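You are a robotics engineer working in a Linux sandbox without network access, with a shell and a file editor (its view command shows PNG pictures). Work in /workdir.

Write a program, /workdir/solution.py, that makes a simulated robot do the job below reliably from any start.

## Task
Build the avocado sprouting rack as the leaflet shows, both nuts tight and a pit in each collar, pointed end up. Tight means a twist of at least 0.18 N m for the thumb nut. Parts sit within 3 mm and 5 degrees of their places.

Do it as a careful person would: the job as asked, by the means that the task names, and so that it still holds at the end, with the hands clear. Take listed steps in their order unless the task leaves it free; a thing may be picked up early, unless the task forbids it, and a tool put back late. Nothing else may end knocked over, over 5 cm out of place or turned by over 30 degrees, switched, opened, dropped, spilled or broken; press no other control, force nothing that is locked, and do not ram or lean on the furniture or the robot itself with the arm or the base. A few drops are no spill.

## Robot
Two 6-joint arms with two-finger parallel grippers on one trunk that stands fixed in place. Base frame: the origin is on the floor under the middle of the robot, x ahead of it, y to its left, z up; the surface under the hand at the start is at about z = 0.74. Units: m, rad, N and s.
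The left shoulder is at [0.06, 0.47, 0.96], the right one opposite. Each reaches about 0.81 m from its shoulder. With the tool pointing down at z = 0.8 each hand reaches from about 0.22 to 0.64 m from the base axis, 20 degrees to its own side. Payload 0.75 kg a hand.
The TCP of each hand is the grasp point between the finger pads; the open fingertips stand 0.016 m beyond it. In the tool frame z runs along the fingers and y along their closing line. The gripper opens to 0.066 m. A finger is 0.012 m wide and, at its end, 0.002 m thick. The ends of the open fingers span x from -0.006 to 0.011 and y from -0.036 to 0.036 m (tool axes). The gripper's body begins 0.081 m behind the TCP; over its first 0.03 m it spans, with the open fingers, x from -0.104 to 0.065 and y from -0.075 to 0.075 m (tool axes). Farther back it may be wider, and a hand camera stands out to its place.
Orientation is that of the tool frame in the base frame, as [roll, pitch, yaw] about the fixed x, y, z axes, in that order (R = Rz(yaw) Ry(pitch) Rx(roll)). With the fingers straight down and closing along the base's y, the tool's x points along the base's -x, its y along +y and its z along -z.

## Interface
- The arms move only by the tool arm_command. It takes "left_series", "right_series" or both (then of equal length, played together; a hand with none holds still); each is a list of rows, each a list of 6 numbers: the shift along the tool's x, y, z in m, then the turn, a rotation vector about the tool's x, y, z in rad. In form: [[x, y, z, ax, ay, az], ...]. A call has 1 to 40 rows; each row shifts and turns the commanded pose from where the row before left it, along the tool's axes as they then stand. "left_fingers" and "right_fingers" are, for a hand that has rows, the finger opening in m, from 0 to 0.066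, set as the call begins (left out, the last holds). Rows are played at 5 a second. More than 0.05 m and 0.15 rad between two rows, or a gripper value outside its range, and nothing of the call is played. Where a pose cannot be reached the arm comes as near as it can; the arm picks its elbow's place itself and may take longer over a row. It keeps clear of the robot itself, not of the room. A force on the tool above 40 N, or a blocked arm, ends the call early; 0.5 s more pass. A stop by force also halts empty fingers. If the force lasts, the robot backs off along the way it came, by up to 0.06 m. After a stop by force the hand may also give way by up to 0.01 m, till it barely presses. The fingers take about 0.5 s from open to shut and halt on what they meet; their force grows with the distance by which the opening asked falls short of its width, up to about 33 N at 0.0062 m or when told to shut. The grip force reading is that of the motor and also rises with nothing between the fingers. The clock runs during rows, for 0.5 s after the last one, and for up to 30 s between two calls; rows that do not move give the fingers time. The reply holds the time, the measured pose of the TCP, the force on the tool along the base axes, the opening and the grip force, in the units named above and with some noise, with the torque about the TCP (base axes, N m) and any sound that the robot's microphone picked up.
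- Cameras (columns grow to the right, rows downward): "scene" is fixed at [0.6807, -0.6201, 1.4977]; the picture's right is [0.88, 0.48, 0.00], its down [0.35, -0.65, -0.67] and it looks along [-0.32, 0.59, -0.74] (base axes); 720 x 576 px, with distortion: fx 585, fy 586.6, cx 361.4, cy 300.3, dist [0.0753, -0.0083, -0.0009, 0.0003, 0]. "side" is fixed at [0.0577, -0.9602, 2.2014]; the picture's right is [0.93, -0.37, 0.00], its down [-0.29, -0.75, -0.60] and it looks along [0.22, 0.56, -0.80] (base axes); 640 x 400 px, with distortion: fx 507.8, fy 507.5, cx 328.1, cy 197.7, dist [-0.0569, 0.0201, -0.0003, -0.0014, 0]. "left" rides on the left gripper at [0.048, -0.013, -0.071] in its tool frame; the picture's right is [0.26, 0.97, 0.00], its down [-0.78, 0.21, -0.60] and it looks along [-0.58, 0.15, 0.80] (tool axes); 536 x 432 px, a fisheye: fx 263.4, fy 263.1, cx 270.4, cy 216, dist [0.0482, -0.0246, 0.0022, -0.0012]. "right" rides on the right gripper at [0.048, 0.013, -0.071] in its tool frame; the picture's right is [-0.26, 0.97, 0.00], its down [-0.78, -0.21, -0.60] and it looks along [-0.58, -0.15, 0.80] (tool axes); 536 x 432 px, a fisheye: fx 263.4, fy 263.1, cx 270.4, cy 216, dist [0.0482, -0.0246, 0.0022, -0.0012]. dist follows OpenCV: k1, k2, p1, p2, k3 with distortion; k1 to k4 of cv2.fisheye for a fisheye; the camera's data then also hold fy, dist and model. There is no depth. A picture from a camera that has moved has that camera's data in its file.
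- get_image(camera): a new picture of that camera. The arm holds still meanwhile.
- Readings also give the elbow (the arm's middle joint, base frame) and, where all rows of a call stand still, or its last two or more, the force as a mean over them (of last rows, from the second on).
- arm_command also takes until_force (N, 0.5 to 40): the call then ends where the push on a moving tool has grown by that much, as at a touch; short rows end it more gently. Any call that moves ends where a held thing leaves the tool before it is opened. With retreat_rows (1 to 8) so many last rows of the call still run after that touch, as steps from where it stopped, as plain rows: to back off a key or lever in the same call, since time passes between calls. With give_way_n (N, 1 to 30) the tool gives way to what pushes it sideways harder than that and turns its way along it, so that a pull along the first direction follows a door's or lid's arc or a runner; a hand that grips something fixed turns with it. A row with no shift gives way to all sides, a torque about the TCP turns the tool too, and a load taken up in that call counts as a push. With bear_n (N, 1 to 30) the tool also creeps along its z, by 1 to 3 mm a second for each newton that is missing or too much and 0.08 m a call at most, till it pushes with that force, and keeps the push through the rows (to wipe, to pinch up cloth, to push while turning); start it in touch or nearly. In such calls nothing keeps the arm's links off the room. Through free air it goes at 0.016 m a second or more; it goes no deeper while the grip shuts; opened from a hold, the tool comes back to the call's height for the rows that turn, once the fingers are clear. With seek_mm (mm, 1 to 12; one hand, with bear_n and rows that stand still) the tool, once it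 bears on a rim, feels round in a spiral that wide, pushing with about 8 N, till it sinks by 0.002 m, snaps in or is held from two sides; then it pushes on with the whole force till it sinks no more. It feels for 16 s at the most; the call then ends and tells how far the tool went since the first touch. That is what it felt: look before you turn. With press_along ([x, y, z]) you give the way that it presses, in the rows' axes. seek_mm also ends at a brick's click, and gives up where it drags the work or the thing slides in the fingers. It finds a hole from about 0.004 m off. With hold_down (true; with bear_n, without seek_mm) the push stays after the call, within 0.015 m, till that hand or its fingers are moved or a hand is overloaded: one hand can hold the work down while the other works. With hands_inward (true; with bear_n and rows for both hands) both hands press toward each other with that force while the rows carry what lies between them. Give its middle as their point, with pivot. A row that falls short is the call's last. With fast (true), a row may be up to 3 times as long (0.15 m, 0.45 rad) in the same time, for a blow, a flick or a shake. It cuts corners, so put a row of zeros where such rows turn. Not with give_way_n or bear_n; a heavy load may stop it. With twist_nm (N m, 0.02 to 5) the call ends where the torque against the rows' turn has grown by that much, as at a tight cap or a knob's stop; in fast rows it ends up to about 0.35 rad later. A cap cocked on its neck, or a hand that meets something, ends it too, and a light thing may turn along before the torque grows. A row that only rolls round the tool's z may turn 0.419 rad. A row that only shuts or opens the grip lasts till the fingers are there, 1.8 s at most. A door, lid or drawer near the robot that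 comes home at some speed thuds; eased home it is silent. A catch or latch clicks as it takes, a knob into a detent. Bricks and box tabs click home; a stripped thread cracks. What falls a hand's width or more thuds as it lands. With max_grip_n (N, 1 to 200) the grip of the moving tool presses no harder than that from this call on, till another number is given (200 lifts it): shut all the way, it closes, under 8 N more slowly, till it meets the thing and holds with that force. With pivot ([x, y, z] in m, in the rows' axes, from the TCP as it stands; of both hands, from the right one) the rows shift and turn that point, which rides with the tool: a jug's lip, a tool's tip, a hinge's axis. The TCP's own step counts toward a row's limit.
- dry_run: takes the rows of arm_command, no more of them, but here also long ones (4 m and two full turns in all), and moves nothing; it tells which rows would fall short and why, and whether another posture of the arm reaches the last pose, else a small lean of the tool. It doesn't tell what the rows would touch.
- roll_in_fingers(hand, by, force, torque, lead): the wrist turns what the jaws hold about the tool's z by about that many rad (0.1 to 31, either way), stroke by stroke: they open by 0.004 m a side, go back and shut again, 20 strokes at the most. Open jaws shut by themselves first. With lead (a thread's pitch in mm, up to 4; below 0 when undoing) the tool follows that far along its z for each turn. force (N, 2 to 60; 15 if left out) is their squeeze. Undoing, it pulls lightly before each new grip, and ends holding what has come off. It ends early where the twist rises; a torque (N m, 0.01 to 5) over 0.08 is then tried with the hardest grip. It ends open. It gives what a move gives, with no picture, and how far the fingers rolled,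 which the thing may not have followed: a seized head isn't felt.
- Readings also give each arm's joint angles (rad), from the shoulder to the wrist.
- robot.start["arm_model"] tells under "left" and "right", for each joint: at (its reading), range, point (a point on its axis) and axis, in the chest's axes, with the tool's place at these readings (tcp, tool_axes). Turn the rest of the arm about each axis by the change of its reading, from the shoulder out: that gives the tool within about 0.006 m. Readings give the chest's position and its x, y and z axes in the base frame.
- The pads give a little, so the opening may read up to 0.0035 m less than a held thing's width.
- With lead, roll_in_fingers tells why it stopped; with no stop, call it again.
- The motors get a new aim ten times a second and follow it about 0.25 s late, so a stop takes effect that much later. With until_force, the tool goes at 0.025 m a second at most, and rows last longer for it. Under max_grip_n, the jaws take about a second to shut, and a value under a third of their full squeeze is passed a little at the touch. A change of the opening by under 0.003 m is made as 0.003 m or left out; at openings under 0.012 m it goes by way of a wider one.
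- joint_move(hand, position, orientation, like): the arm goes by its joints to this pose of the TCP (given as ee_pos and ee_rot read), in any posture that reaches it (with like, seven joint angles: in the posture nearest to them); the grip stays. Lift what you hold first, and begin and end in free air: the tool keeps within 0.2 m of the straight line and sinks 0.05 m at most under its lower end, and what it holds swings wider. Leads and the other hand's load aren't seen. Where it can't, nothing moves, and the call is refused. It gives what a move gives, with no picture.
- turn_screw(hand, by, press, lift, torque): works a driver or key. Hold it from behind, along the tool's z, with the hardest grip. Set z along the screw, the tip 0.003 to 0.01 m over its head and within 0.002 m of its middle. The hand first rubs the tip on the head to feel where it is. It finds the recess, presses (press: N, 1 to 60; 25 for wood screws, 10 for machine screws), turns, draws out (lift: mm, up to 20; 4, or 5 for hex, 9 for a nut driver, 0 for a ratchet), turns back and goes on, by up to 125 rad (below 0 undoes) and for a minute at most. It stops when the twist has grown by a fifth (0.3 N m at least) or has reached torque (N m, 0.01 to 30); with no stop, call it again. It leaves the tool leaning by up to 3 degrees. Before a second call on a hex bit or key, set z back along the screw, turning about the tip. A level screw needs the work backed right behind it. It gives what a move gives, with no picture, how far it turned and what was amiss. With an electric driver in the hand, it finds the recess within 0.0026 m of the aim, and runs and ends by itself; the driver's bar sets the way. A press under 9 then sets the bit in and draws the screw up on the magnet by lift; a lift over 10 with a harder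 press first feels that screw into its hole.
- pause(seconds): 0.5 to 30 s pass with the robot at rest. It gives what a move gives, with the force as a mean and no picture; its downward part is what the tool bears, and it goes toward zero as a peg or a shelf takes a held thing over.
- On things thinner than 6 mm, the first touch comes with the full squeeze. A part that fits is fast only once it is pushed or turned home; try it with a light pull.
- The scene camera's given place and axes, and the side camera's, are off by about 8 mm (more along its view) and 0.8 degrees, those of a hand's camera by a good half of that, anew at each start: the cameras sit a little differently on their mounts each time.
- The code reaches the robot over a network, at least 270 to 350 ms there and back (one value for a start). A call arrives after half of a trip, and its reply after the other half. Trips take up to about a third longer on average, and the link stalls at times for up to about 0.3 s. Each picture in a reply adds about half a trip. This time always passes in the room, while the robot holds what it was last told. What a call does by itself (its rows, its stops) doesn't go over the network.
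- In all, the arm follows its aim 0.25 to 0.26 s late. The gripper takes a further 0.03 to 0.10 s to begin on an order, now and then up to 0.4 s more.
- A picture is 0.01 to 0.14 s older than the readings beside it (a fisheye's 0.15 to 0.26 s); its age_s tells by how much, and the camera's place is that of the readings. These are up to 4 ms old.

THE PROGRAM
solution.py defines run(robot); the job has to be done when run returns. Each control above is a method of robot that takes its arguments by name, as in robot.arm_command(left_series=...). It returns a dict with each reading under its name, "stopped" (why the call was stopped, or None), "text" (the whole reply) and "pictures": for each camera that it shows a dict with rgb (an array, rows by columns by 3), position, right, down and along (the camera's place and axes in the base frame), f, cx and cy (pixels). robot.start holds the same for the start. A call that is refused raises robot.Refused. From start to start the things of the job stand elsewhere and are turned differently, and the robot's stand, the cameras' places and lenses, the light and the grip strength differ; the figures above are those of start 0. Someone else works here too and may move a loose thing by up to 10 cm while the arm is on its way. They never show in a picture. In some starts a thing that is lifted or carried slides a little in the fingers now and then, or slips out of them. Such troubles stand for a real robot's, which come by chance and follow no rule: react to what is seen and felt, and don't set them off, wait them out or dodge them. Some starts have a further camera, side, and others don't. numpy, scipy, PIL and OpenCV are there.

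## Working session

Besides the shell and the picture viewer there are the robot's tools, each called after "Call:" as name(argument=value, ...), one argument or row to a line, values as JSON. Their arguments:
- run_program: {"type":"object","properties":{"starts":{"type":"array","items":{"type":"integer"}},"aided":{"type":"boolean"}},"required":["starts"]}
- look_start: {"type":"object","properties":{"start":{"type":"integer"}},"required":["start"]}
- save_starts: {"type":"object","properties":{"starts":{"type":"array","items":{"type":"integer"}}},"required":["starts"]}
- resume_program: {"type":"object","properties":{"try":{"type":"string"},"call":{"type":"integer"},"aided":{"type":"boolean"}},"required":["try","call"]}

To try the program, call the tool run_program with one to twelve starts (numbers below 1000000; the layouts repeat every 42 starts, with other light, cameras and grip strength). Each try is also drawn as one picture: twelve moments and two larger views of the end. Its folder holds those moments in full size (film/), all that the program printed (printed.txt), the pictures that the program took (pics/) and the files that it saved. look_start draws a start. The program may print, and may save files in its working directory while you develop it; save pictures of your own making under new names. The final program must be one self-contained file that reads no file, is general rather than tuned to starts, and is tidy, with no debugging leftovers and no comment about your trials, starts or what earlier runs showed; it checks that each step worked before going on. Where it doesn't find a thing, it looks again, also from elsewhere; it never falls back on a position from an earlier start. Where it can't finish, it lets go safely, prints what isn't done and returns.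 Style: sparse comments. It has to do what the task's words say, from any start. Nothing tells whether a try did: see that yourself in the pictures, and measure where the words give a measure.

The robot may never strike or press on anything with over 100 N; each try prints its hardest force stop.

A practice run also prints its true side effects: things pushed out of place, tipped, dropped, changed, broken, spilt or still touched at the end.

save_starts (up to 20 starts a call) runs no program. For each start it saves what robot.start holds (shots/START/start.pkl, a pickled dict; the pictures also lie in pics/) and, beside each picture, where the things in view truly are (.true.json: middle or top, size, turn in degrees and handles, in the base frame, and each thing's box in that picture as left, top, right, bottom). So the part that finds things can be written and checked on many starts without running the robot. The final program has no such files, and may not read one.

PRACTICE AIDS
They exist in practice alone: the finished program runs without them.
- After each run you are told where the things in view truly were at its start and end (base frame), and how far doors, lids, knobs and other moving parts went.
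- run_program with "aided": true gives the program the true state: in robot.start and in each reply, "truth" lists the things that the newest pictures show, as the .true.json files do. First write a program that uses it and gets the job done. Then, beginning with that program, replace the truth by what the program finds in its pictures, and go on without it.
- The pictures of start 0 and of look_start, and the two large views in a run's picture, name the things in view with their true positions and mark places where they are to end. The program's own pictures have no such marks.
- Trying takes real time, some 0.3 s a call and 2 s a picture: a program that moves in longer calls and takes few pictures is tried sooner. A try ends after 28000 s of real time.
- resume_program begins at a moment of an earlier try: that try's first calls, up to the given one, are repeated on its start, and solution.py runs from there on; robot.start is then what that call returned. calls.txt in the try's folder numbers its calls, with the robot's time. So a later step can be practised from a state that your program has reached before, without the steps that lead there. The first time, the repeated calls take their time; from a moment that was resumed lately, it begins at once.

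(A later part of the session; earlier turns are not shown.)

Call:
run_program(
  starts=[19,13,12,2,17],
  aided=true,
)

```text
start 19: the program ran to its end; ended at 193 s after 70 calls; force stops 0; side effects: none; picture: runs/011_start19/film.png
truly, at the start (base frame, m): slate rack base middle [0.502, -0.113, 0.751], turned -92.0 degrees; walnut rail middle [0.642, -0.111, 0.746], turned -98.0 degrees; rack post middle [0.467, -0.394, 0.797], turned -88.0 degrees; rack post middle [0.47, -0.474, 0.797], turned -88.0 degrees; glass vase middle [0.547, -0.389, 0.799], turned 2.0 degrees; yellow pit collar middle [0.58, 0.148, 0.754], turned -4.0 degrees; avocado pit middle [0.434, 0.244, 0.766], turned -4.0 degrees; glass vase middle [0.55, -0.474, 0.799], turned 2.0 degrees; blue pit collar middle [0.417, 0.16, 0.754], turned -4.0 degrees; avocado pit middle [0.508, 0.238, 0.766], turned -4.0 degrees; glass vase middle [0.651, -0.358, 0.799], turned 55.0 degrees; white pit collar middle [0.662, 0.142, 0.754], turned -4.0 degrees; avocado pit middle [0.583, 0.233, 0.766], turned -4.0 degrees; glass vase middle [0.635, -0.47, 0.799], turned 2.0 degrees; red pit collar middle [0.499, 0.154, 0.754], turned -4.0 degrees; avocado pit middle [0.658, 0.227, 0.766], turned -4.0 degrees
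truly, at the end (base frame, m): slate rack base middle [0.502, -0.113, 0.751], turned -92.0 degrees; walnut rail middle [0.642, -0.111, 0.746], turned -98.0 degrees; rack post middle [0.467, -0.394, 0.797], turned -88.0 degrees; rack post middle [0.47, -0.474, 0.797], turned -88.0 degrees; glass vase middle [0.547, -0.389, 0.799], turned 2.0 degrees; yellow pit collar middle [0.58, 0.148, 0.754], turned -4.0 degrees; avocado pit middle [0.434, 0.244, 0.766], turned -4.0 degrees; glass vase middle [0.55, -0.474, 0.799], turned 2.0 degrees; blue pit collar middle [0.417, 0.16, 0.754], turned -4.0 degrees; avocado pit middle [0.508, 0.238, 0.766], turned -4.0 degrees; glass vase middle [0.651, -0.358, 0.799], turned 55.0 degrees; white pit collar middle [0.662, 0.142, 0.754], turned -4.0 degrees; avocado pit middle [0.583, 0.233, 0.766], turned -4.0 degrees; glass vase middle [0.635, -0.47, 0.799], turned 2.0 degrees; red pit collar middle [0.499, 0.154, 0.754], turned -4.0 degrees; avocado pit middle [0.658, 0.227, 0.766], turned -4.0 degrees

start 13: the program ran to its end; ended at 191 s after 70 calls; force stops 0; side effects: none; picture: runs/011_start13/film.png
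truly, at the start (base frame, m): slate rack base middle [0.397, -0.017, 0.751], turned -89.0 degrees; walnut rail middle [0.548, -0.021, 0.746], turned -93.0 degrees; rack post middle [0.386, -0.301, 0.797], turned -88.0 degrees; rack post middle [0.389, -0.381, 0.797], turned -88.0 degrees; glass vase middle [0.466, -0.296, 0.799], turned 2.0 degrees; yellow pit collar middle [0.481, 0.238, 0.754], turned 3.0 degrees; avocado pit middle [0.324, 0.316, 0.766], turned 3.0 degrees; glass vase middle [0.469, -0.381, 0.799], turned 2.0 degrees; blue pit collar middle [0.317, 0.231, 0.754], turned 3.0 degrees; avocado pit middle [0.398, 0.32, 0.766], turned 3.0 degrees; glass vase middle [0.551, -0.293, 0.799], turned 2.0 degrees; white pit collar middle [0.563, 0.242, 0.754], turned 3.0 degrees; avocado pit middle [0.473, 0.323, 0.766], turned 3.0 degrees; glass vase middle [0.554, -0.378, 0.799], turned 2.0 degrees; red pit collar middle [0.399, 0.235, 0.754], turned 3.0 degrees; avocado pit middle [0.548, 0.326, 0.766], turned 3.0 degrees
truly, at the end (base frame, m): slate rack base middle [0.397, -0.017, 0.751], turned -89.0 degrees; walnut rail middle [0.548, -0.021, 0.746], turned -93.0 degrees; rack post middle [0.386, -0.301, 0.797], turned -88.0 degrees; rack post middle [0.389, -0.381, 0.797], turned -88.0 degrees; glass vase middle [0.466, -0.296, 0.799], turned 2.0 degrees; yellow pit collar middle [0.481, 0.238, 0.754], turned 3.0 degrees; avocado pit middle [0.324, 0.316, 0.766], turned 3.0 degrees; glass vase middle [0.469, -0.381, 0.799], turned 2.0 degrees; blue pit collar middle [0.317, 0.231, 0.754], turned 3.0 degrees; avocado pit middle [0.398, 0.32, 0.766], turned 3.0 degrees; glass vase middle [0.551, -0.293, 0.799], turned 2.0 degrees; white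 pit collar middle [0.563, 0.242, 0.754], turned 3.0 degrees; avocado pit middle [0.473, 0.323, 0.766], turned 3.0 degrees; glass vase middle [0.554, -0.378, 0.799], turned 2.0 degrees; red pit collar middle [0.399, 0.235, 0.754], turned 3.0 degrees; avocado pit middle [0.548, 0.326, 0.766], turned 3.0 degrees

start 12: the program ran to its end; ended at 188 s after 70 calls; force stops 0; side effects: none; picture: runs/011_start12/film.png
truly, at the start (base frame, m): slate rack base middle [0.458, -0.134, 0.751], turned -97.0 degrees; walnut rail middle [0.596, -0.133, 0.746], turned -92.0 degrees; rack post middle [0.417, -0.396, 0.797], turned -92.0 degrees; rack post middle [0.414, -0.476, 0.797], turned -92.0 degrees; glass vase middle [0.497, -0.397, 0.799], turned -2.0 degrees; yellow pit collar middle [0.541, 0.128, 0.754], turned -178.0 degrees; avocado pit middle [0.373, 0.213, 0.766], turned 4.0 degrees; glass vase middle [0.494, -0.482, 0.799], turned -2.0 degrees; blue pit collar middle [0.368, 0.128, 0.754], turned 4.0 degrees; avocado pit middle [0.448, 0.218, 0.766], turned 4.0 degrees; glass vase middle [0.564, -0.372, 0.799], turned -71.0 degrees; white pit collar middle [0.613, 0.144, 0.754], turned 4.0 degrees; avocado pit middle [0.523, 0.223, 0.766], turned 4.0 degrees; glass vase middle [0.579, -0.485, 0.799], turned -2.0 degrees; red pit collar middle [0.45, 0.133, 0.754], turned 4.0 degrees; avocado pit middle [0.597, 0.228, 0.766], turned 4.0 degrees
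truly, at the end (base frame, m): slate rack base middle [0.458, -0.134, 0.751], turned -97.0 degrees; walnut rail middle [0.596, -0.133, 0.746], turned -92.0 degrees; rack post middle [0.417, -0.396, 0.797], turned -92.0 degrees; rack post middle [0.414, -0.476, 0.797], turned -92.0 degrees; glass vase middle [0.497, -0.397, 0.799], turned -2.0 degrees; yellow pit collar middle [0.541, 0.128, 0.754], turned -178.0 degrees; avocado pit middle [0.373, 0.213, 0.766], turned 4.0 degrees; glass vase middle [0.494, -0.482, 0.799], turned -2.0 degrees; blue pit collar middle [0.368, 0.128, 0.754], turned 4.0 degrees; avocado pit middle [0.448, 0.218, 0.766], turned 4.0 degrees; glass vase middle [0.564, -0.372, 0.799], turned -71.0 degrees; white pit collar middle [0.613, 0.144, 0.754], turned 4.0 degrees; avocado pit middle [0.523, 0.223, 0.766], turned 4.0 degrees; glass vase middle [0.579, -0.485, 0.799], turned -2.0 degrees; red pit collar middle [0.45, 0.133, 0.754], turned 4.0 degrees; avocado pit middle [0.597, 0.228, 0.766], turned 4.0 degrees

start 2: the program ran to its end; ended at 193 s after 70 calls; force stops 0; side effects: none; picture: runs/011_start2/film.png
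truly, at the start (base frame, m): slate rack base middle [0.478, 0.067, 0.751], turned -88.0 degrees; walnut rail middle [0.613, 0.096, 0.746], turned -91.0 degrees; rack post middle [0.46, -0.201, 0.797], turned -91.0 degrees; rack post middle [0.458, -0.281, 0.797], turned -91.0 degrees; glass vase middle [0.54, -0.2, 0.799], turned -1.0 degrees; yellow pit collar middle [0.546, 0.337, 0.754], turned 0.0 degrees; avocado pit middle [0.393, 0.423, 0.766], turned 0.0 degrees; glass vase middle [0.538, -0.285, 0.799], turned -1.0 degrees; blue pit collar middle [0.382, 0.338, 0.754], turned 0.0 degrees; avocado pit middle [0.468, 0.423, 0.766], turned 0.0 degrees; glass vase middle [0.618, -0.195, 0.799], turned 178.0 degrees; white pit collar middle [0.628, 0.337, 0.754], turned 0.0 degrees; avocado pit middle [0.543, 0.422, 0.766], turned 0.0 degrees; glass vase middle [0.623, -0.287, 0.799], turned -1.0 degrees; red pit collar middle [0.464, 0.338, 0.754], turned 0.0 degrees; avocado pit middle [0.618, 0.422, 0.766], turned 0.0 degrees
truly, at the end (base frame, m): slate rack base middle [0.478, 0.067, 0.751], turned -88.0 degrees; walnut rail middle [0.613, 0.096, 0.746], turned -91.0 degrees; rack post middle [0.46, -0.201, 0.797], turned -91.0 degrees; rack post middle [0.458, -0.281, 0.797], turned -91.0 degrees; glass vase middle [0.54, -0.2, 0.799], turned -1.0 degrees; yellow pit collar middle [0.546, 0.337, 0.754], turned 0.0 degrees; avocado pit middle [0.393, 0.423, 0.766], turned 0.0 degrees; glass vase middle [0.538, -0.285, 0.799], turned -1.0 degrees; blue pit collar middle [0.382, 0.338, 0.754], turned 0.0 degrees; avocado pit middle [0.468, 0.423, 0.766], turned 0.0 degrees; glass vase middle [0.618, -0.195, 0.799], turned 178.0 degrees; white pit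 collar middle [0.628, 0.337, 0.754], turned 0.0 degrees; avocado pit middle [0.543, 0.422, 0.766], turned 0.0 degrees; glass vase middle [0.623, -0.287, 0.799], turned -1.0 degrees; red pit collar middle [0.464, 0.338, 0.754], turned 0.0 degrees; avocado pit middle [0.618, 0.422, 0.766], turned 0.0 degrees

start 17: the program ran to its end; ended at 194 s after 70 calls; force stops 0; side effects: none; picture: runs/011_start17/film.png
truly, at the start (base frame, m): slate rack base middle [0.46, 0.03, 0.751], turned -82.0 degrees; walnut rail middle [0.603, 0.034, 0.746], turned -85.0 degrees; rack post middle [0.431, -0.224, 0.797], turned -89.0 degrees; rack post middle [0.432, -0.304, 0.797], turned -89.0 degrees; glass vase middle [0.511, -0.22, 0.799], turned 1.0 degrees; yellow pit collar middle [0.53, 0.288, 0.754], turned -1.0 degrees; avocado pit middle [0.378, 0.376, 0.766], turned -1.0 degrees; glass vase middle [0.512, -0.305, 0.799], turned 1.0 degrees; blue pit collar middle [0.366, 0.291, 0.754], turned -1.0 degrees; avocado pit middle [0.453, 0.375, 0.766], turned -1.0 degrees; glass vase middle [0.615, -0.225, 0.799], turned -86.0 degrees; white pit collar middle [0.612, 0.287, 0.754], turned -1.0 degrees; avocado pit middle [0.528, 0.373, 0.766], turned -1.0 degrees; glass vase middle [0.597, -0.303, 0.799], turned 1.0 degrees; red pit collar middle [0.448, 0.29, 0.754], turned -1.0 degrees; avocado pit middle [0.603, 0.372, 0.766], turned -1.0 degrees
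truly, at the end (base frame, m): slate rack base middle [0.46, 0.03, 0.751], turned -82.0 degrees; walnut rail middle [0.603, 0.034, 0.746], turned -85.0 degrees; rack post middle [0.431, -0.224, 0.797], turned -89.0 degrees; rack post middle [0.432, -0.304, 0.797], turned -89.0 degrees; glass vase middle [0.511, -0.22, 0.799], turned 1.0 degrees; yellow pit collar middle [0.53, 0.288, 0.754], turned -1.0 degrees; avocado pit middle [0.378, 0.376, 0.766], turned -1.0 degrees; glass vase middle [0.512, -0.305, 0.799], turned 1.0 degrees; blue pit collar middle [0.366, 0.291, 0.754], turned -1.0 degrees; avocado pit middle [0.453, 0.375, 0.766], turned -1.0 degrees; glass vase middle [0.615, -0.225, 0.799], turned -86.0 degrees; white pit collar middle [0.612, 0.287, 0.754], turned -1.0 degrees; avocado pit middle [0.528, 0.373, 0.766], turned -1.0 degrees; glass vase middle [0.597, -0.303, 0.799], turned 1.0 degrees; red pit collar middle [0.448, 0.29, 0.754], turned -1.0 degrees; avocado pit middle [0.603, 0.372, 0.766], turned -1.0 degrees
```

```bash
cd /workdir && ls -la src dev runs && wc -l src/*.py dev/*.py
```

```text
dev:
total 132
drwxr-xr-x 3 agent agent  4096 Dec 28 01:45 .
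drwxr-xr-x 9 agent agent  4096 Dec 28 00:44 ..
drwxr-xr-x 2 agent agent  4096 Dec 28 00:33 __pycache__
-rw-r--r-- 1 agent agent   318 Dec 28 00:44 build.py
-rw-r--r-- 1 agent agent   581 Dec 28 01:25 fingerfit.py
-rw-r--r-- 1 agent agent  2379 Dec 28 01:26 fingerfit2.py
-rw-r--r-- 1 agent agent  2828 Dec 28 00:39 kinfit.py
-rw-r--r-- 1 agent agent  1934 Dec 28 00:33 lib0.py
-rw-r--r-- 1 agent agent   195 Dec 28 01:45 m1.py
-rw-r--r-- 1 agent agent  5017 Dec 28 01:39 measure.py
-rw-r--r-- 1 agent agent  2068 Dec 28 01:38 offl.py
-rw-r--r-- 1 agent agent  1043 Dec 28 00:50 plot.py
-rw-r--r-- 1 agent agent   499 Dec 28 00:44 rec.py
-rw-r--r-- 1 agent agent  1051 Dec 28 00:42 servoid.py
-rw-r--r-- 1 agent agent  2066 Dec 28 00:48 servoid2.py
-rw-r--r-- 1 agent agent  4155 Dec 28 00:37 sfm.py
-rw-r--r-- 1 agent agent 34567 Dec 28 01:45 sol.py
-rw-r--r-- 1 agent agent  1260 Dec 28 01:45 t_common.py
-rw-r--r-- 1 agent agent   704 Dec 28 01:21 t_id.py
-rw-r--r-- 1 agent agent  1577 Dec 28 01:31 t_show.py
-rw-r--r-- 1 agent agent   105 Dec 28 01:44 t_survey.py
-rw-r--r-- 1 agent agent  3580 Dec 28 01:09 util.py
-rw-r--r-- 1 agent agent   889 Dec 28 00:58 x.py

runs:
total 76
drwxr-xr-x 19 agent agent 4096 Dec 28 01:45 .
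drwxr-xr-x  9 agent agent 4096 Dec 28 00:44 ..
drwxr-xr-x  3 agent agent 4096 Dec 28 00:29 002_start1
drwxr-xr-x  4 agent agent 4096 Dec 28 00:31 003_start0
drwxr-xr-x  4 agent agent 4096 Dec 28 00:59 004_start0
drwxr-xr-x  4 agent agent 4096 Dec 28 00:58 005_start1
drwxr-xr-x  4 agent agent 4096 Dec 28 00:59 005_start15
drwxr-xr-x  4 agent agent 4096 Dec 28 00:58 005_start5
drwxr-xr-x  4 agent agent 4096 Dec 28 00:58 005_start8
drwxr-xr-x  4 agent agent 4096 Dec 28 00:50 006_start1
drwxr-xr-x  4 agent agent 4096 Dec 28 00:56 007_start1
drwxr-xr-x  4 agent agent 4096 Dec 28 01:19 008_start0
drwxr-xr-x  4 agent agent 4096 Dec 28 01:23 009_start0
drwxr-xr-x  4 agent agent 4096 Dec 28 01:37 010_start0
drwxr-xr-x  4 agent agent 4096 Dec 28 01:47 011_start12
drwxr-xr-x  4 agent agent 4096 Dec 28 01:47 011_start13
drwxr-xr-x  4 agent agent 4096 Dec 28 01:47 011_start17
drwxr-xr-x  4 agent agent 4096 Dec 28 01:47 011_start19
drwxr-xr-x  4 agent agent 4096 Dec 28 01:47 011_start2

src:
total 64
drwxr-xr-x 2 agent agent 4096 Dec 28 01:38 .
drwxr-xr-x 9 agent agent 4096 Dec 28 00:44 ..
-rw-r--r-- 1 agent agent 4351 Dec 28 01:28 a_geom.py
-rw-r--r-- 1 agent agent 1607 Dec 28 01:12 b_errors.py
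-rw-r--r-- 1 agent agent 4812 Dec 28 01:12 c_arm.py
-rw-r--r-- 1 agent agent 5563 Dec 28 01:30 d_view.py
-rw-r--r-- 1 agent agent 7919 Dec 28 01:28 e_slam.py
-rw-r--r-- 1 agent agent 4397 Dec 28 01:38 f_shapes.py
-rw-r--r-- 1 agent agent 1385 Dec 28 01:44 f_shapez.py
-rw-r--r-- 1 agent agent 4535 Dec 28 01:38 g_fit.py
   155 src/a_geom.py
    43 src/b_errors.py
   122 src/c_arm.py
   109 src/d_view.py
   150 src/e_slam.py
    86 src/f_shapes.py
    19 src/f_shapez.py
    84 src/g_fit.py
     6 dev/build.py
    11 dev/fingerfit.py
    41 dev/fingerfit2.py
    51 dev/kinfit.py
    42 dev/lib0.py
     3 dev/m1.py
    45 dev/measure.py
    39 dev/offl.py
    15 dev/plot.py
    12 dev/rec.py
    19 dev/servoid.py
    38 dev/servoid2.py
    71 dev/sfm.py
   766 dev/sol.py
    20 dev/t_common.py
    15 dev/t_id.py
    19 dev/t_show.py
     4 dev/t_survey.py
    63 dev/util.py
    14 dev/x.py
  2062 total
```

```bash
cd /workdir && cat src/a_geom.py src/b_errors.py src/c_arm.py
```

```text
"""Builds the avocado sprouting rack: posts, rail, nuts, vases, collars, pits."""
import copy

import cv2
import numpy as np
from scipy.linalg import block_diag
from scipy.spatial.transform import Rotation

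MM = 1e-3
DEG = np.pi / 180
TABLE = 0.74
UP = np.array([0.0, 0.0, 1.0])
SIDE = {"right": 1, "left": -1}
OTHER = {"right": "left", "left": "right"}
OPEN = 0.066


class Failed(Exception):
    """A step that did not work."""


# ---------------------------------------------------------------- geometry

def norm(v):
    return np.linalg.norm(v, axis=-1)


def unit(v):
    return v / (norm(v)[..., None] + 1e-12)


def turn(v):
    return cv2.Rodrigues(np.asarray(v, float))[0]


def turn_of(R):
    return Rotation.from_matrix(R).as_rotvec()


def rot_y(a):
    c, s = np.cos(a), np.sin(a)
    return np.array([[c, 0, s], [0, 1, 0], [-s, 0, c]])


def rot_z(a):
    c, s = np.cos(a), np.sin(a)
    return np.array([[c, -s, 0], [s, c, 0], [0, 0, 1]])


def wrap(a, period=2 * np.pi):
    return (a + period / 2) % period - period / 2


class Pose:
    def __init__(self, p=(0, 0, 0), R=np.eye(3)):
        self.p, self.R = np.array(p, float), np.array(R, float)

    def __matmul__(self, other):
        if isinstance(other, Pose):
            return Pose(self.p + self.R @ other.p, self.R @ other.R)
        return np.asarray(other) @ self.R.T + self.p

    @property
    def inv(self):
        return Pose(-self.p @ self.R, self.R.T)

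    @property
    def yaw(self):
        return np.arctan2(self.R[1, 0], self.R[0, 0])

    @property
    def lean(self):
        return np.arccos(np.clip(self.R[2, 2], -1, 1))

    def shifted(self, d):
        return Pose(self.p + d, self.R)

    def plus(self, x):
        return Pose(self.p + x[:3], turn(x[3:]) @ self.R)

    def minus(self, other):
        return np.r_[self.p - other.p, turn_of(self.R @ other.R.T)]


def upright(p, yaw=0.0):
    return Pose(p, rot_z(yaw))


def tool_pose(p, heading, tilt=0.0):
    """Fingers down, leaning by tilt towards the heading in which the hand camera looks."""
    return Pose(p, rot_z(heading) @ rot_y(np.pi - tilt))


# ---------------------------------------------------------------- kinematics

UPPER_ARM = np.array([0.06, 0.0, 0.3])
FOREARM = 0.3
HAND = 0.1997
Q_LOW = np.array([-3.0, -1.7, 0.3, -3.0, -1.75, -2.95])
Q_HIGH = np.array([3.0, 1.17, 3.0, 3.0, 2.1, 2.95])


def shoulder(hand):
    return np.array([0.06, -0.47 * SIDE[hand], 0.96])


def chain(hand, q):
    """Tool pose, and a point on and the direction of each joint's axis."""
    R0 = rot_z(q[0])
    R1 = R0 @ rot_y(q[1])
    R2 = R1 @ rot_y(q[2])
    R3 = R2 @ rot_z(q[3])
    R4 = R3 @ rot_y(q[4])
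    s = shoulder(hand)
    e = s + R1 @ UPPER_ARM
    w = e + R2[:, 2] * FOREARM
    axes = np.array([UP, R1[:, 1], R2[:, 1], R3[:, 2], R4[:, 1], R4[:, 2]])
    return Pose(w + R4[:, 2] * HAND, R4 @ rot_z(q[5])), np.array([s, s, e, w, w, w]), axes


def forward(hand, q):
    return chain(hand, q)[0]


def inverse(hand, pose, near=None):
    """Joint angles with the elbow up, or None out of reach."""
    w = pose.p - pose.R[:, 2] * HAND - shoulder(hand)
    a, d = norm(UPPER_ARM), norm(w)
    cos = (d * d - a * a - FOREARM ** 2) / (2 * a * FOREARM)
    if abs(cos) >= 1:
        return None
    bend, offset = np.arccos(cos), np.arctan2(UPPER_ARM[0], UPPER_ARM[2])
    q0 = np.arctan2(w[1], w[0])
    q1 = np.arctan2(norm(w[:2]), w[2]) - np.arctan2(FOREARM * np.sin(bend), a + FOREARM * cos) - offset
    q2 = bend + offset
    M = (rot_z(q0) @ rot_y(q1 + q2)).T @ pose.R
    q = np.array([q0, q1, q2, np.arctan2(M[1, 2], M[0, 2]), np.arccos(np.clip(M[2, 2], -1, 1)),
                  np.arctan2(M[2, 1], -M[2, 0])])
    if near is not None:
        flipped = q * [1, 1, 1, 1, -1, 1] + [0, 0, 0, np.pi, 0, np.pi]
        q = min((near + wrap(c - near) for c in (q, flipped)), key=lambda c: norm(c - near))
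    return q


def weight_torque(hand, q):
    tool, points, axes = chain(hand, q)
    masses = ((1, 0.8, 0.3 * points[1] + 0.7 * points[2]), (2, 0.75, 0.4 * points[2] + 0.6 * points[3]),
              (5, 0.8, points[3] + tool.R @ [-0.01, 0, 0.085]))
    torque = np.zeros(6)
    for link, mass, centre in masses:
        arm = centre - points
        torque += (np.arange(6) <= link) * 9.81 * mass * (axes[:, 1] * arm[:, 0] - axes[:, 0] * arm[:, 1])
    return torque


class ArmErrors:
    """Joint offsets, bending under weight and the camera's seat: what separates reading and truth."""

    SPREAD = np.r_[[0.025, 0.012, 0.012, 0.06, 0.04, 0.04], [1e-4, 0.001, 0.002, 0.01, 0.01, 1e-4],
                   [0.005] * 3, [0.007] * 3]

    def __init__(self, hand, start):
        self.hand, self.x = hand, np.zeros(len(self.SPREAD))
        self.expected, self.spread = self.x.copy(), self.SPREAD.copy()
        self.nominal_mount = tool_reading(start, hand).inv @ camera_reading(start["pictures"][hand])

    def bend(self, q):
        return self.x[:6] + self.x[6:12] * weight_torque(self.hand, q)

    def tool(self, q):
        return forward(self.hand, q + self.bend(q))

    def joints(self, pose, near):
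        q = inverse(self.hand, pose, near)
        return None if q is None else q - self.bend(q)

    @property
    def mount(self):
        return self.nominal_mount.plus(self.x[12:18])

    def camera(self, q):
        return self.tool(q) @ self.mount

    def camera_slopes(self, q):
        tool, points, axes = chain(self.hand, q + self.bend(q))
        joints = np.vstack([np.cross(axes, tool @ self.mount.p - points).T, axes.T])
        return np.hstack([joints, joints * weight_torque(self.hand, q), np.kron(np.eye(2), tool.R)])


def tool_reading(reply, hand):
    return Pose(reply[f"{hand}_ee_pos"], Rotation.from_euler("xyz", reply[f"{hand}_ee_rot"]).as_matrix())


def camera_reading(picture):
    axes = np.array([picture["right"], picture["down"], picture["along"]]).T
    return Pose(picture["position"], Rotation.from_matrix(axes).as_matrix())


# ---------------------------------------------------------------- motion

FRICTION = np.array([3.5, 9.0, 7.0, 1.0, 0.5, 2.5]) * 1e-3
SAG = np.array([0.0, 2.6, 2.6, 8.0, 8.0, 0.0]) * 1e-3


class Arm:
    """One arm, commanded in true poses; what its motors read is mapped through the calibration."""

    def __init__(self, rig, hand):
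        self.rig, self.hand = rig, hand
        self.errors = ArmErrors(hand, rig.last)
        self.order = self.q - self.sag(self.q)
        self.held = self.grasp = None

    def reading(self, name):
        return self.rig.last[f"{self.hand}_{name}"]

    @property
    def q(self):
        a, s = self.reading("joint angles"), SIDE[self.hand]
        rough = np.array([s * a[0], a[1], a[3], s * a[4], a[5], s * a[6]])
        q = inverse(self.hand, tool_reading(self.rig.last, self.hand), rough)
        return rough if q is None else q

    @property
    def pose(self):
        return self.errors.tool(self.q)

    @property
    def width(self):
        return self.reading("grip_width")

    @property
    def lead(self):
        """How far the motors' aim lies ahead of the joints: taken up by friction, or pressing."""
        return self.order - self.q + self.sag(self.q)

    def sag(self, q):
        return SAG * weight_torque(self.hand, q)

    def joints(self, pose, near=None):
        q = self.errors.joints(pose, self.q if near is None else near)
        if q is None:
            raise Failed(f"out of the {self.hand} arm's reach")
        return q

    def line(self, start, goal, step):
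        change, path = goal.minus(start), [self.q]
        n = int(np.ceil(max(norm(change[:3]) / step, norm(change[3:]) / (4 * step), 1e-6)))
        for i in range(1, n + 1):
            path.append(self.joints(start.plus(change * i / n), path[-1]))
        return path[1:]

    def send(self, orders, fingers=None, **options):
        rows = []
        for a, b in zip([self.order, *orders], orders):
            n = 1 + int(max(abs(forward(self.hand, b).minus(forward(self.hand, a))) / np.repeat([0.026, 0.08], 3)))
            poses = [forward(self.hand, a + (b - a) * i / n) for i in range(n + 1)]
            rows += [[float(v) for v in np.r_[s.p, turn_of(s.R)]] for s in (c.inv @ d for c, d in zip(poses, poses[1:]))]
        if fingers is not None:
            options[f"{self.hand}_fingers"] = float(np.clip(fingers, 0, OPEN))
        self.order = orders[-1]
        for first in range(0, len(rows), 40):
            reply = self.rig.call("arm_command", **{f"{self.hand}_series": rows[first:first + 40]}, **options)
            if reply["stopped"]:
                self.order = self.q - self.sag(self.q)
                raise Failed(f"the {self.hand} arm was stopped: {reply['stopped']}")
        return reply

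    def follow(self, path, free=True, **options):
        """Runs through joint angles, leading each joint by its friction."""
        q, lead, orders = self.q, np.clip(self.lead, -FRICTION, FRICTION), []
        for ahead in path:
            lead = np.clip(lead + 8 * (ahead - q), -FRICTION, FRICTION)
            q = ahead
            orders.append(q + lead - self.sag(q))
        self.send(orders + orders[-1:], **options)
        if free:
            self.rest()

    def rest(self):
        """In free air no more than friction can hold a joint back."""
        self.order = self.order - self.lead + np.clip(self.lead, -1.3 * FRICTION - 0.003, 1.3 * FRICTION + 0.003)

    def move(self, goal, step=0.02, **options):
        self.follow(self.line(self.pose, goal, step), **options)

    def settle(self, goal, tolerance=0.7 * MM, tries=8):
        """Creeps up on a pose close by; returns what is left of the distance."""
        lead = np.clip(self.lead, -FRICTION, FRICTION)
        for _ in range(tries):
            miss = goal.minus(self.pose)
            if norm(miss[:3]) < tolerance and norm(miss[3:]) < 12 * tolerance:
                break
            error = self.joints(goal) - self.q
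            wanted = np.where(abs(error) > 1.5e-3, np.sign(error) * FRICTION, lead)
            self.send([self.order + 0.7 * error + 0.8 * (wanted - lead)] * 2)
            lead = wanted
        return norm(goal.p - self.pose.p)

    def fingers(self, width, rows=3, **options):
        return self.send([self.order] * rows, fingers=width, **options)


class Rig:
    """The robot and its latest readings."""

    def __init__(self, robot):
        self.robot, self.last = robot, robot.start
        self.arms = {hand: Arm(self, hand) for hand in SIDE}

    def call(self, name, **arguments):
        reply = getattr(self.robot, name)(**arguments)
        if "left_ee_pos" in reply:
            self.last = reply
        return reply

    def picture(self, camera):
        return self.call("get_image", camera=camera)["pictures"][camera]
```

```bash
cd /workdir && cat src/d_view.py src/e_slam.py
```

```text
# ---------------------------------------------------------------- pictures

# Sections of a finger in the tool frame: z, x from, x to, and y from, y to beyond half the opening.
FINGER = np.array([[15.7, -1.5, 8.3, -0.2, 2], [0, -7, 11.3, 1.4, 8.5], [-15, -12.5, 14.3, 2.9, 15],
                   [-27, -18, 16.5, 4.1, 20], [-38, -28, 24.5, 5.3, 25], [-48, -28, 24, 6.3, 28],
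                   [-73, -23, 19, 7, 30]]) * MM
FINGER_EDGES = np.array([[[-1.5, -0.17, 15.7], [-19.8, 4.96, -34.3]], [[0, -0.17, 15.7], [6.7, -0.17, 15.7]],
                         [[8.24, 1.93, 15.7], [14.25, 15, -14.3]]]) * MM
TIP = np.array([3.4, 0, 15.7]) * MM


def finger_corners(width):
    """Corners of both fingers' sections: (finger, section, corner, xyz)."""
    one = FINGER[:, [[1, 3, 0], [1, 4, 0], [2, 4, 0], [2, 3, 0]]] + [0, width / 2, 0]
    return np.array([one, one * [1, -1, 1]])


class View:
    """A hand camera's picture with its lens and its pose."""

    def __init__(self, picture, arm):
        self.rgb = np.ascontiguousarray(picture["rgb"])
        self.focal = np.array([picture["f"], picture["fy"]])
        self.middle = np.array([picture["cx"], picture["cy"]])
        self.dist = picture["dist"]
        self.hand, self.width = arm.hand, arm.width
        q = inverse(arm.hand, camera_reading(picture) @ arm.errors.nominal_mount.inv, arm.q)
        self.q = arm.q if q is None else q
        self.pose = arm.errors.camera(self.q)
        self.mask(arm.errors.mount)

    def stretch(self, angle):
        k, a2 = self.dist, angle * angle
        return 1 + a2 * (k[0] + a2 * (k[1] + a2 * (k[2] + a2 * k[3])))

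    def pixels(self, local):
        r = np.hypot(local[..., 0], local[..., 1]) + 1e-12
        angle = np.arctan2(r, local[..., 2])
        return self.middle + self.focal * local[..., :2] * (angle * self.stretch(np.minimum(angle, 1.4)) / r)[..., None]

    def project(self, points):
        return self.pixels((points - self.pose.p) @ self.pose.R)

    def rays(self, pixels):
        xy = (pixels - self.middle) / self.focal
        r = angle = norm(xy) + 1e-12
        for _ in range(6):
            angle = r / self.stretch(angle)
        return np.concatenate([xy * (np.sin(angle) / r)[..., None], np.cos(angle)[..., None]], -1)

    def mask(self, mount, margin=3):
        """Marks the pixels that show neither the fingers nor the lens's dark corners."""
        free = np.zeros(self.rgb.shape[:2], np.uint8)
        cv2.circle(free, np.int32(self.middle), int(1.09 * self.focal[0]), 1, -1)
        corners = finger_corners(self.width)
        rings = np.concatenate([corners, (corners + np.roll(corners, 1, 2)) / 2], 2)
        for finger in self.pixels(mount.inv @ rings):
            for pair in zip(finger, finger[1:]):
                cv2.fillConvexPoly(free, cv2.convexHull(np.int32(np.concatenate(pair) + 0.5)), 0)
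        free[-25:] = 0
        self.free = cv2.erode(free, np.ones((2 * margin + 1,) * 2, np.uint8), borderValue=0)

    def shows(self, pixels):
        at = np.clip(pixels + 0.5, 0, np.array(self.free.shape[::-1]) - 1).astype(int)
        return self.free[at[..., 1], at[..., 0]] > 0

    def colours(self, pixels):
        grid = np.float32(pixels).reshape(len(pixels), -1, 2)
        return cv2.remap(np.float32(self.rgb), grid, None, cv2.INTER_LINEAR).reshape(*pixels.shape[:-1], 3)


class Edges:
    """The contrast across the picture of a model's edges, up to some pixels to either side."""

    def __init__(self, view, points, tangents, reach):
        self.view, self.points, self.reach = view, points, reach
        self.at = view.project(points)
        moved = (view.project(points[:, None] + 1e-5 * np.eye(3)) - self.at[:, None]) / 1e-5
        along = unit(np.einsum("nij,ni->nj", moved, tangents))
        self.across = along[:, ::-1] * [1, -1]
        self.slopes = np.einsum("nij,nj->ni", moved, self.across)
        line = self.at[:, None] + np.arange(-reach - 2, reach + 3)[:, None] * self.across[:, None]
        strip = view.colours(line[:, :, None] + np.array([-1.5, 0, 1.5])[:, None] * along[:, None, None]).mean(2)
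        self.contrast = norm(strip[:, 2:] - strip[:, :-2]) / (norm(strip).mean(1, keepdims=True) + 40)

    def by_pose(self, origin):
        return np.hstack([self.slopes, np.cross(self.points - origin, self.slopes)])

    def nearest(self):
        """Offset in pixels and strength, from 0 to 1, of the likeliest edge for each point."""
        before, here, after = self.contrast[:, :-2], self.contrast[:, 1:-1], self.contrast[:, 2:]
        offsets = np.arange(-self.reach, self.reach + 1)
        strength = (here >= before) * (here > after) * here ** 2 / (here ** 2 + 0.06 ** 2)
        best = np.arange(len(here)), (strength * np.sqrt(here) * np.exp(-2 * (offsets / self.reach) ** 2)).argmax(1)
        a, b, c = before[best], here[best], after[best]
        return offsets[best[1]] + np.clip((c - a) / (2 * (2 * b - a - c) + 1e-9), -0.5, 0.5), strength[best]


def finger_equations(view, mount, reach):
    """Normal equations in the camera's seat from the outlines of the open fingers."""
    view.pose = mount
    lines = np.concatenate([(FINGER_EDGES + [0, view.width / 2, 0]) * [1, s, 1] for s in (1, -1)])
    points = np.linspace(lines[:, 0], lines[:, 1], 14)[1:-1].reshape(-1, 3)
    edges = Edges(view, points, np.tile(lines[:, 1] - lines[:, 0], (12, 1)), reach)
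    offset, strength = edges.nearest()
    J, weight = edges.by_pose(mount.p), strength / (0.35 ** 2 + (2 * offset / reach) ** 2)
    return J.T * weight @ J, J.T @ (weight * offset)


# ---------------------------------------------------------------- self-calibration

POSE_NOISE = np.array([0.3 * MM] * 3 + [0.08 * DEG] * 3)


def features(view):
    grey = (255 * (cv2.cvtColor(view.rgb, cv2.COLOR_RGB2GRAY) / 255) ** 0.7).astype(np.uint8)
    sift = cv2.SIFT_create(900, contrastThreshold=0.012, edgeThreshold=8, enable_precise_upscale=True)
    points, looks = sift.detectAndCompute(grey, cv2.erode(view.free, np.ones((25, 25), np.uint8)))
    if not points:
        return np.zeros((0, 3)), np.zeros((0, 128), np.float32)
    return view.rays(np.array([p.pt for p in points])), np.sqrt(looks / (looks.sum(1, keepdims=True) + 1e-6))


def matches(a, b):
    if min(len(a), len(b)) < 10:
        return np.zeros((2, 0), int)
    distance = np.sqrt(np.maximum(2 - 2 * a @ b.T, 0))
    best, two = distance.argmin(1), np.partition(distance, 1, axis=1)
    good = np.flatnonzero((two[:, 0] < 0.8 * two[:, 1]) & (distance.argmin(0)[best] == np.arange(len(a))))
    return np.array([good, best[good]])


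def sight_errors(R, p, rays, points):
    """Angles between rays and the points they should meet, with slopes by camera pose and by point."""
    side = unit(np.cross(rays, [0.0, 1.0, 0.0]))
    across = np.einsum("nij,nkj->nki", R, np.stack([side, np.cross(rays, side)], 1))
    offset = points - p
    by_point = across / norm(offset)[:, None, None]
    by_pose = np.concatenate([-by_point, np.cross(across, unit(offset)[:, None])], 2)
    return np.einsum("nki,ni->nk", by_point, offset), by_pose, by_point


class Calibration:
    """Finds both arms' errors, and landmarks in the room, from pictures taken all over the table."""

    def __init__(self, views, errors):
        self.views, self.errors = views, errors
        self.noise = np.zeros((len(views), 6))
        self.fingers = {hand: self.blend([v for v in views if v.hand == hand]) for hand in SIDE}
        self.rays, self.looks = zip(*map(features, views))
        self.follow(self.align_pairs())
        self.adjust()
        for view in views:
            view.mask(errors[view.hand].mount)

    @staticmethod
    def blend(views):
        """A picture in which only the dark fingers stay sharp."""
        view = copy.copy(views[0])
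        view.rgb = np.percentile([v.rgb for v in views], 80, axis=0)
        return view

    def cameras(self):
        for view, noise in zip(self.views, self.noise):
            view.pose = self.errors[view.hand].camera(view.q).plus(noise)
        return np.array([v.pose.R for v in self.views]), np.array([v.pose.p for v in self.views])

    def update(self, normal, gradient, reach=0):
        """One Gauss-Newton step from normal equations in the camera poses; returns their change."""
        n, k = len(self.views), len(ArmErrors.SPREAD)
        slopes = np.hstack([np.zeros((6 * n, 2 * k)), np.eye(6 * n)])
        for i, view in enumerate(self.views):
            first = k * list(SIDE).index(view.hand)
            slopes[6 * i:6 * i + 6, first:first + k] = self.errors[view.hand].camera_slopes(view.q)
        spread = np.concatenate([self.errors[h].spread for h in SIDE] + [np.tile(POSE_NOISE, n)])
        now = np.concatenate([self.errors[h].x - self.errors[h].expected for h in SIDE] + [self.noise.ravel()])
        normal, gradient = slopes.T @ normal @ slopes + np.diag(spread ** -2), slopes.T @ gradient + now / spread ** 2
        for i, hand in enumerate(SIDE if reach else ()):
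            seat = slice(i * k + k - 6, i * k + k)
            more = finger_equations(self.fingers[hand], self.errors[hand].mount, reach)
            normal[seat, seat] += more[0]
            gradient[seat] += more[1]
        step = -spread * np.linalg.solve(normal * spread * spread[:, None], gradient * spread)
        for i, hand in enumerate(SIDE):
            self.errors[hand].x += step[i * k:i * k + k]
        self.noise += step[2 * k:].reshape(n, 6)
        return (slopes @ step).reshape(n, 6)

    def align_pairs(self):
        """Makes matched rays meet; returns the matches that do."""
        n = len(self.views)
        pairs = [(i, j, matches(self.looks[i], self.looks[j])) for i in range(n) for j in range(i)
                 if 0.02 < norm(self.views[i].pose.p - self.views[j].pose.p) < 0.4]
        pairs = [pair for pair in pairs if pair[2].shape[1] >= 12]
        for scale in np.geomspace(0.05, 0.002, 9):
            R, p = self.cameras()
            normal, gradient, good = np.zeros((6 * n, 6 * n)), np.zeros(6 * n), []
            for i, j, (a, b) in pairs:
                u, v = self.rays[i][a] @ R[i].T, self.rays[j][b] @ R[j].T
                length, line = norm(p[j] - p[i]), unit(p[j] - p[i])
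                error = np.cross(u, v) @ line
                shift = (np.cross(u, v) - error[:, None] * line) / length
                J = np.hstack([-shift, np.cross(u, np.cross(v, line)), shift, np.cross(v, np.cross(line, u))])
                weight = 0.3 / (scale ** 2 + error ** 2)
                at = np.r_[6 * i:6 * i + 6, 6 * j:6 * j + 6]
                normal[np.ix_(at, at)] += J.T * weight @ J
                gradient[at] += J.T @ (weight * error)
                good += [((i, x), (j, y)) for x, y in zip(a[abs(error) < scale * 1.5], b[abs(error) < scale * 1.5])]
            self.update(normal, gradient)
        return good

    def follow(self, good):
        """Joins matches into landmarks that at least three pictures show."""
        groups = {}
        for a, b in good:
            first, second = groups.setdefault(a, {a}), groups.setdefault(b, {b})
            if first is not second and not {i for i, _ in first} & {i for i, _ in second}:
                first |= second
                groups.update(dict.fromkeys(second, first))
        R, p = self.cameras()
        points, seen = [], []
        for group in {id(g): g for g in groups.values() if len(g) >= 3}.values():
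            views = [i for i, _ in group]
            rays = np.array([R[i] @ self.rays[i][k] for i, k in group])
            across = np.eye(3) - rays[:, :, None] * rays[:, None]
            if np.linalg.eigvalsh(across.sum(0))[0] > 0.02:
                point = np.linalg.solve(across.sum(0), np.einsum("nij,nj->i", across, p[views]))
                if norm(unit(point - p[views]) - rays).max() < 0.02:
                    seen += [(i, k, len(points)) for i, k in group]
                    points.append(point)
        if len(points) < 60:
            raise Failed("the hand cameras show too little to calibrate the arms")
        self.points, self.seen = np.array(points), np.array(seen)

    def adjust(self):
        view, _, point = self.seen.T
        rays = np.array([self.rays[i][k] for i, k, _ in self.seen])
        n, m = len(self.views), len(self.points)
        for reach in (0, 0, 0, 20, 12, 6, 3, 3):
            R, p = self.cameras()
            error, by_pose, by_point = sight_errors(R[view], p[view], rays, self.points[point])
            weight = 1 / (0.0015 ** 2 + (error ** 2).sum(1))
            J = np.concatenate([by_pose, by_point, error[..., None]], 2)
            blocks = np.einsum("n,nki,nkj->nij", weight, J, J)
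            own, shared, mixed = np.zeros((n, 10, 10)), np.zeros((m, 10, 10)), np.zeros((m, n, 6, 3))
            np.add.at(own, view, blocks)
            np.add.at(shared, point, blocks)
            mixed[point, view] = blocks[:, :6, 6:9]
            mixed = mixed.reshape(m, 6 * n, 3)
            loose = np.linalg.inv(shared[:, 6:9, 6:9] + np.eye(3))
            carried = mixed @ loose
            normal = block_diag(*own[:, :6, :6]) - np.tensordot(carried, mixed, ([0, 2], [0, 2]))
            gradient = own[:, :6, 9].ravel() - np.einsum("mik,mk->i", carried, shared[:, 6:9, 9])
            change = self.update(normal, gradient, reach).ravel()
            self.points -= np.einsum("mij,mj->mi", loose, shared[:, 6:9, 9] + change @ mixed)
        self.cameras()
        self.error, self.loose = norm(error), loose
```

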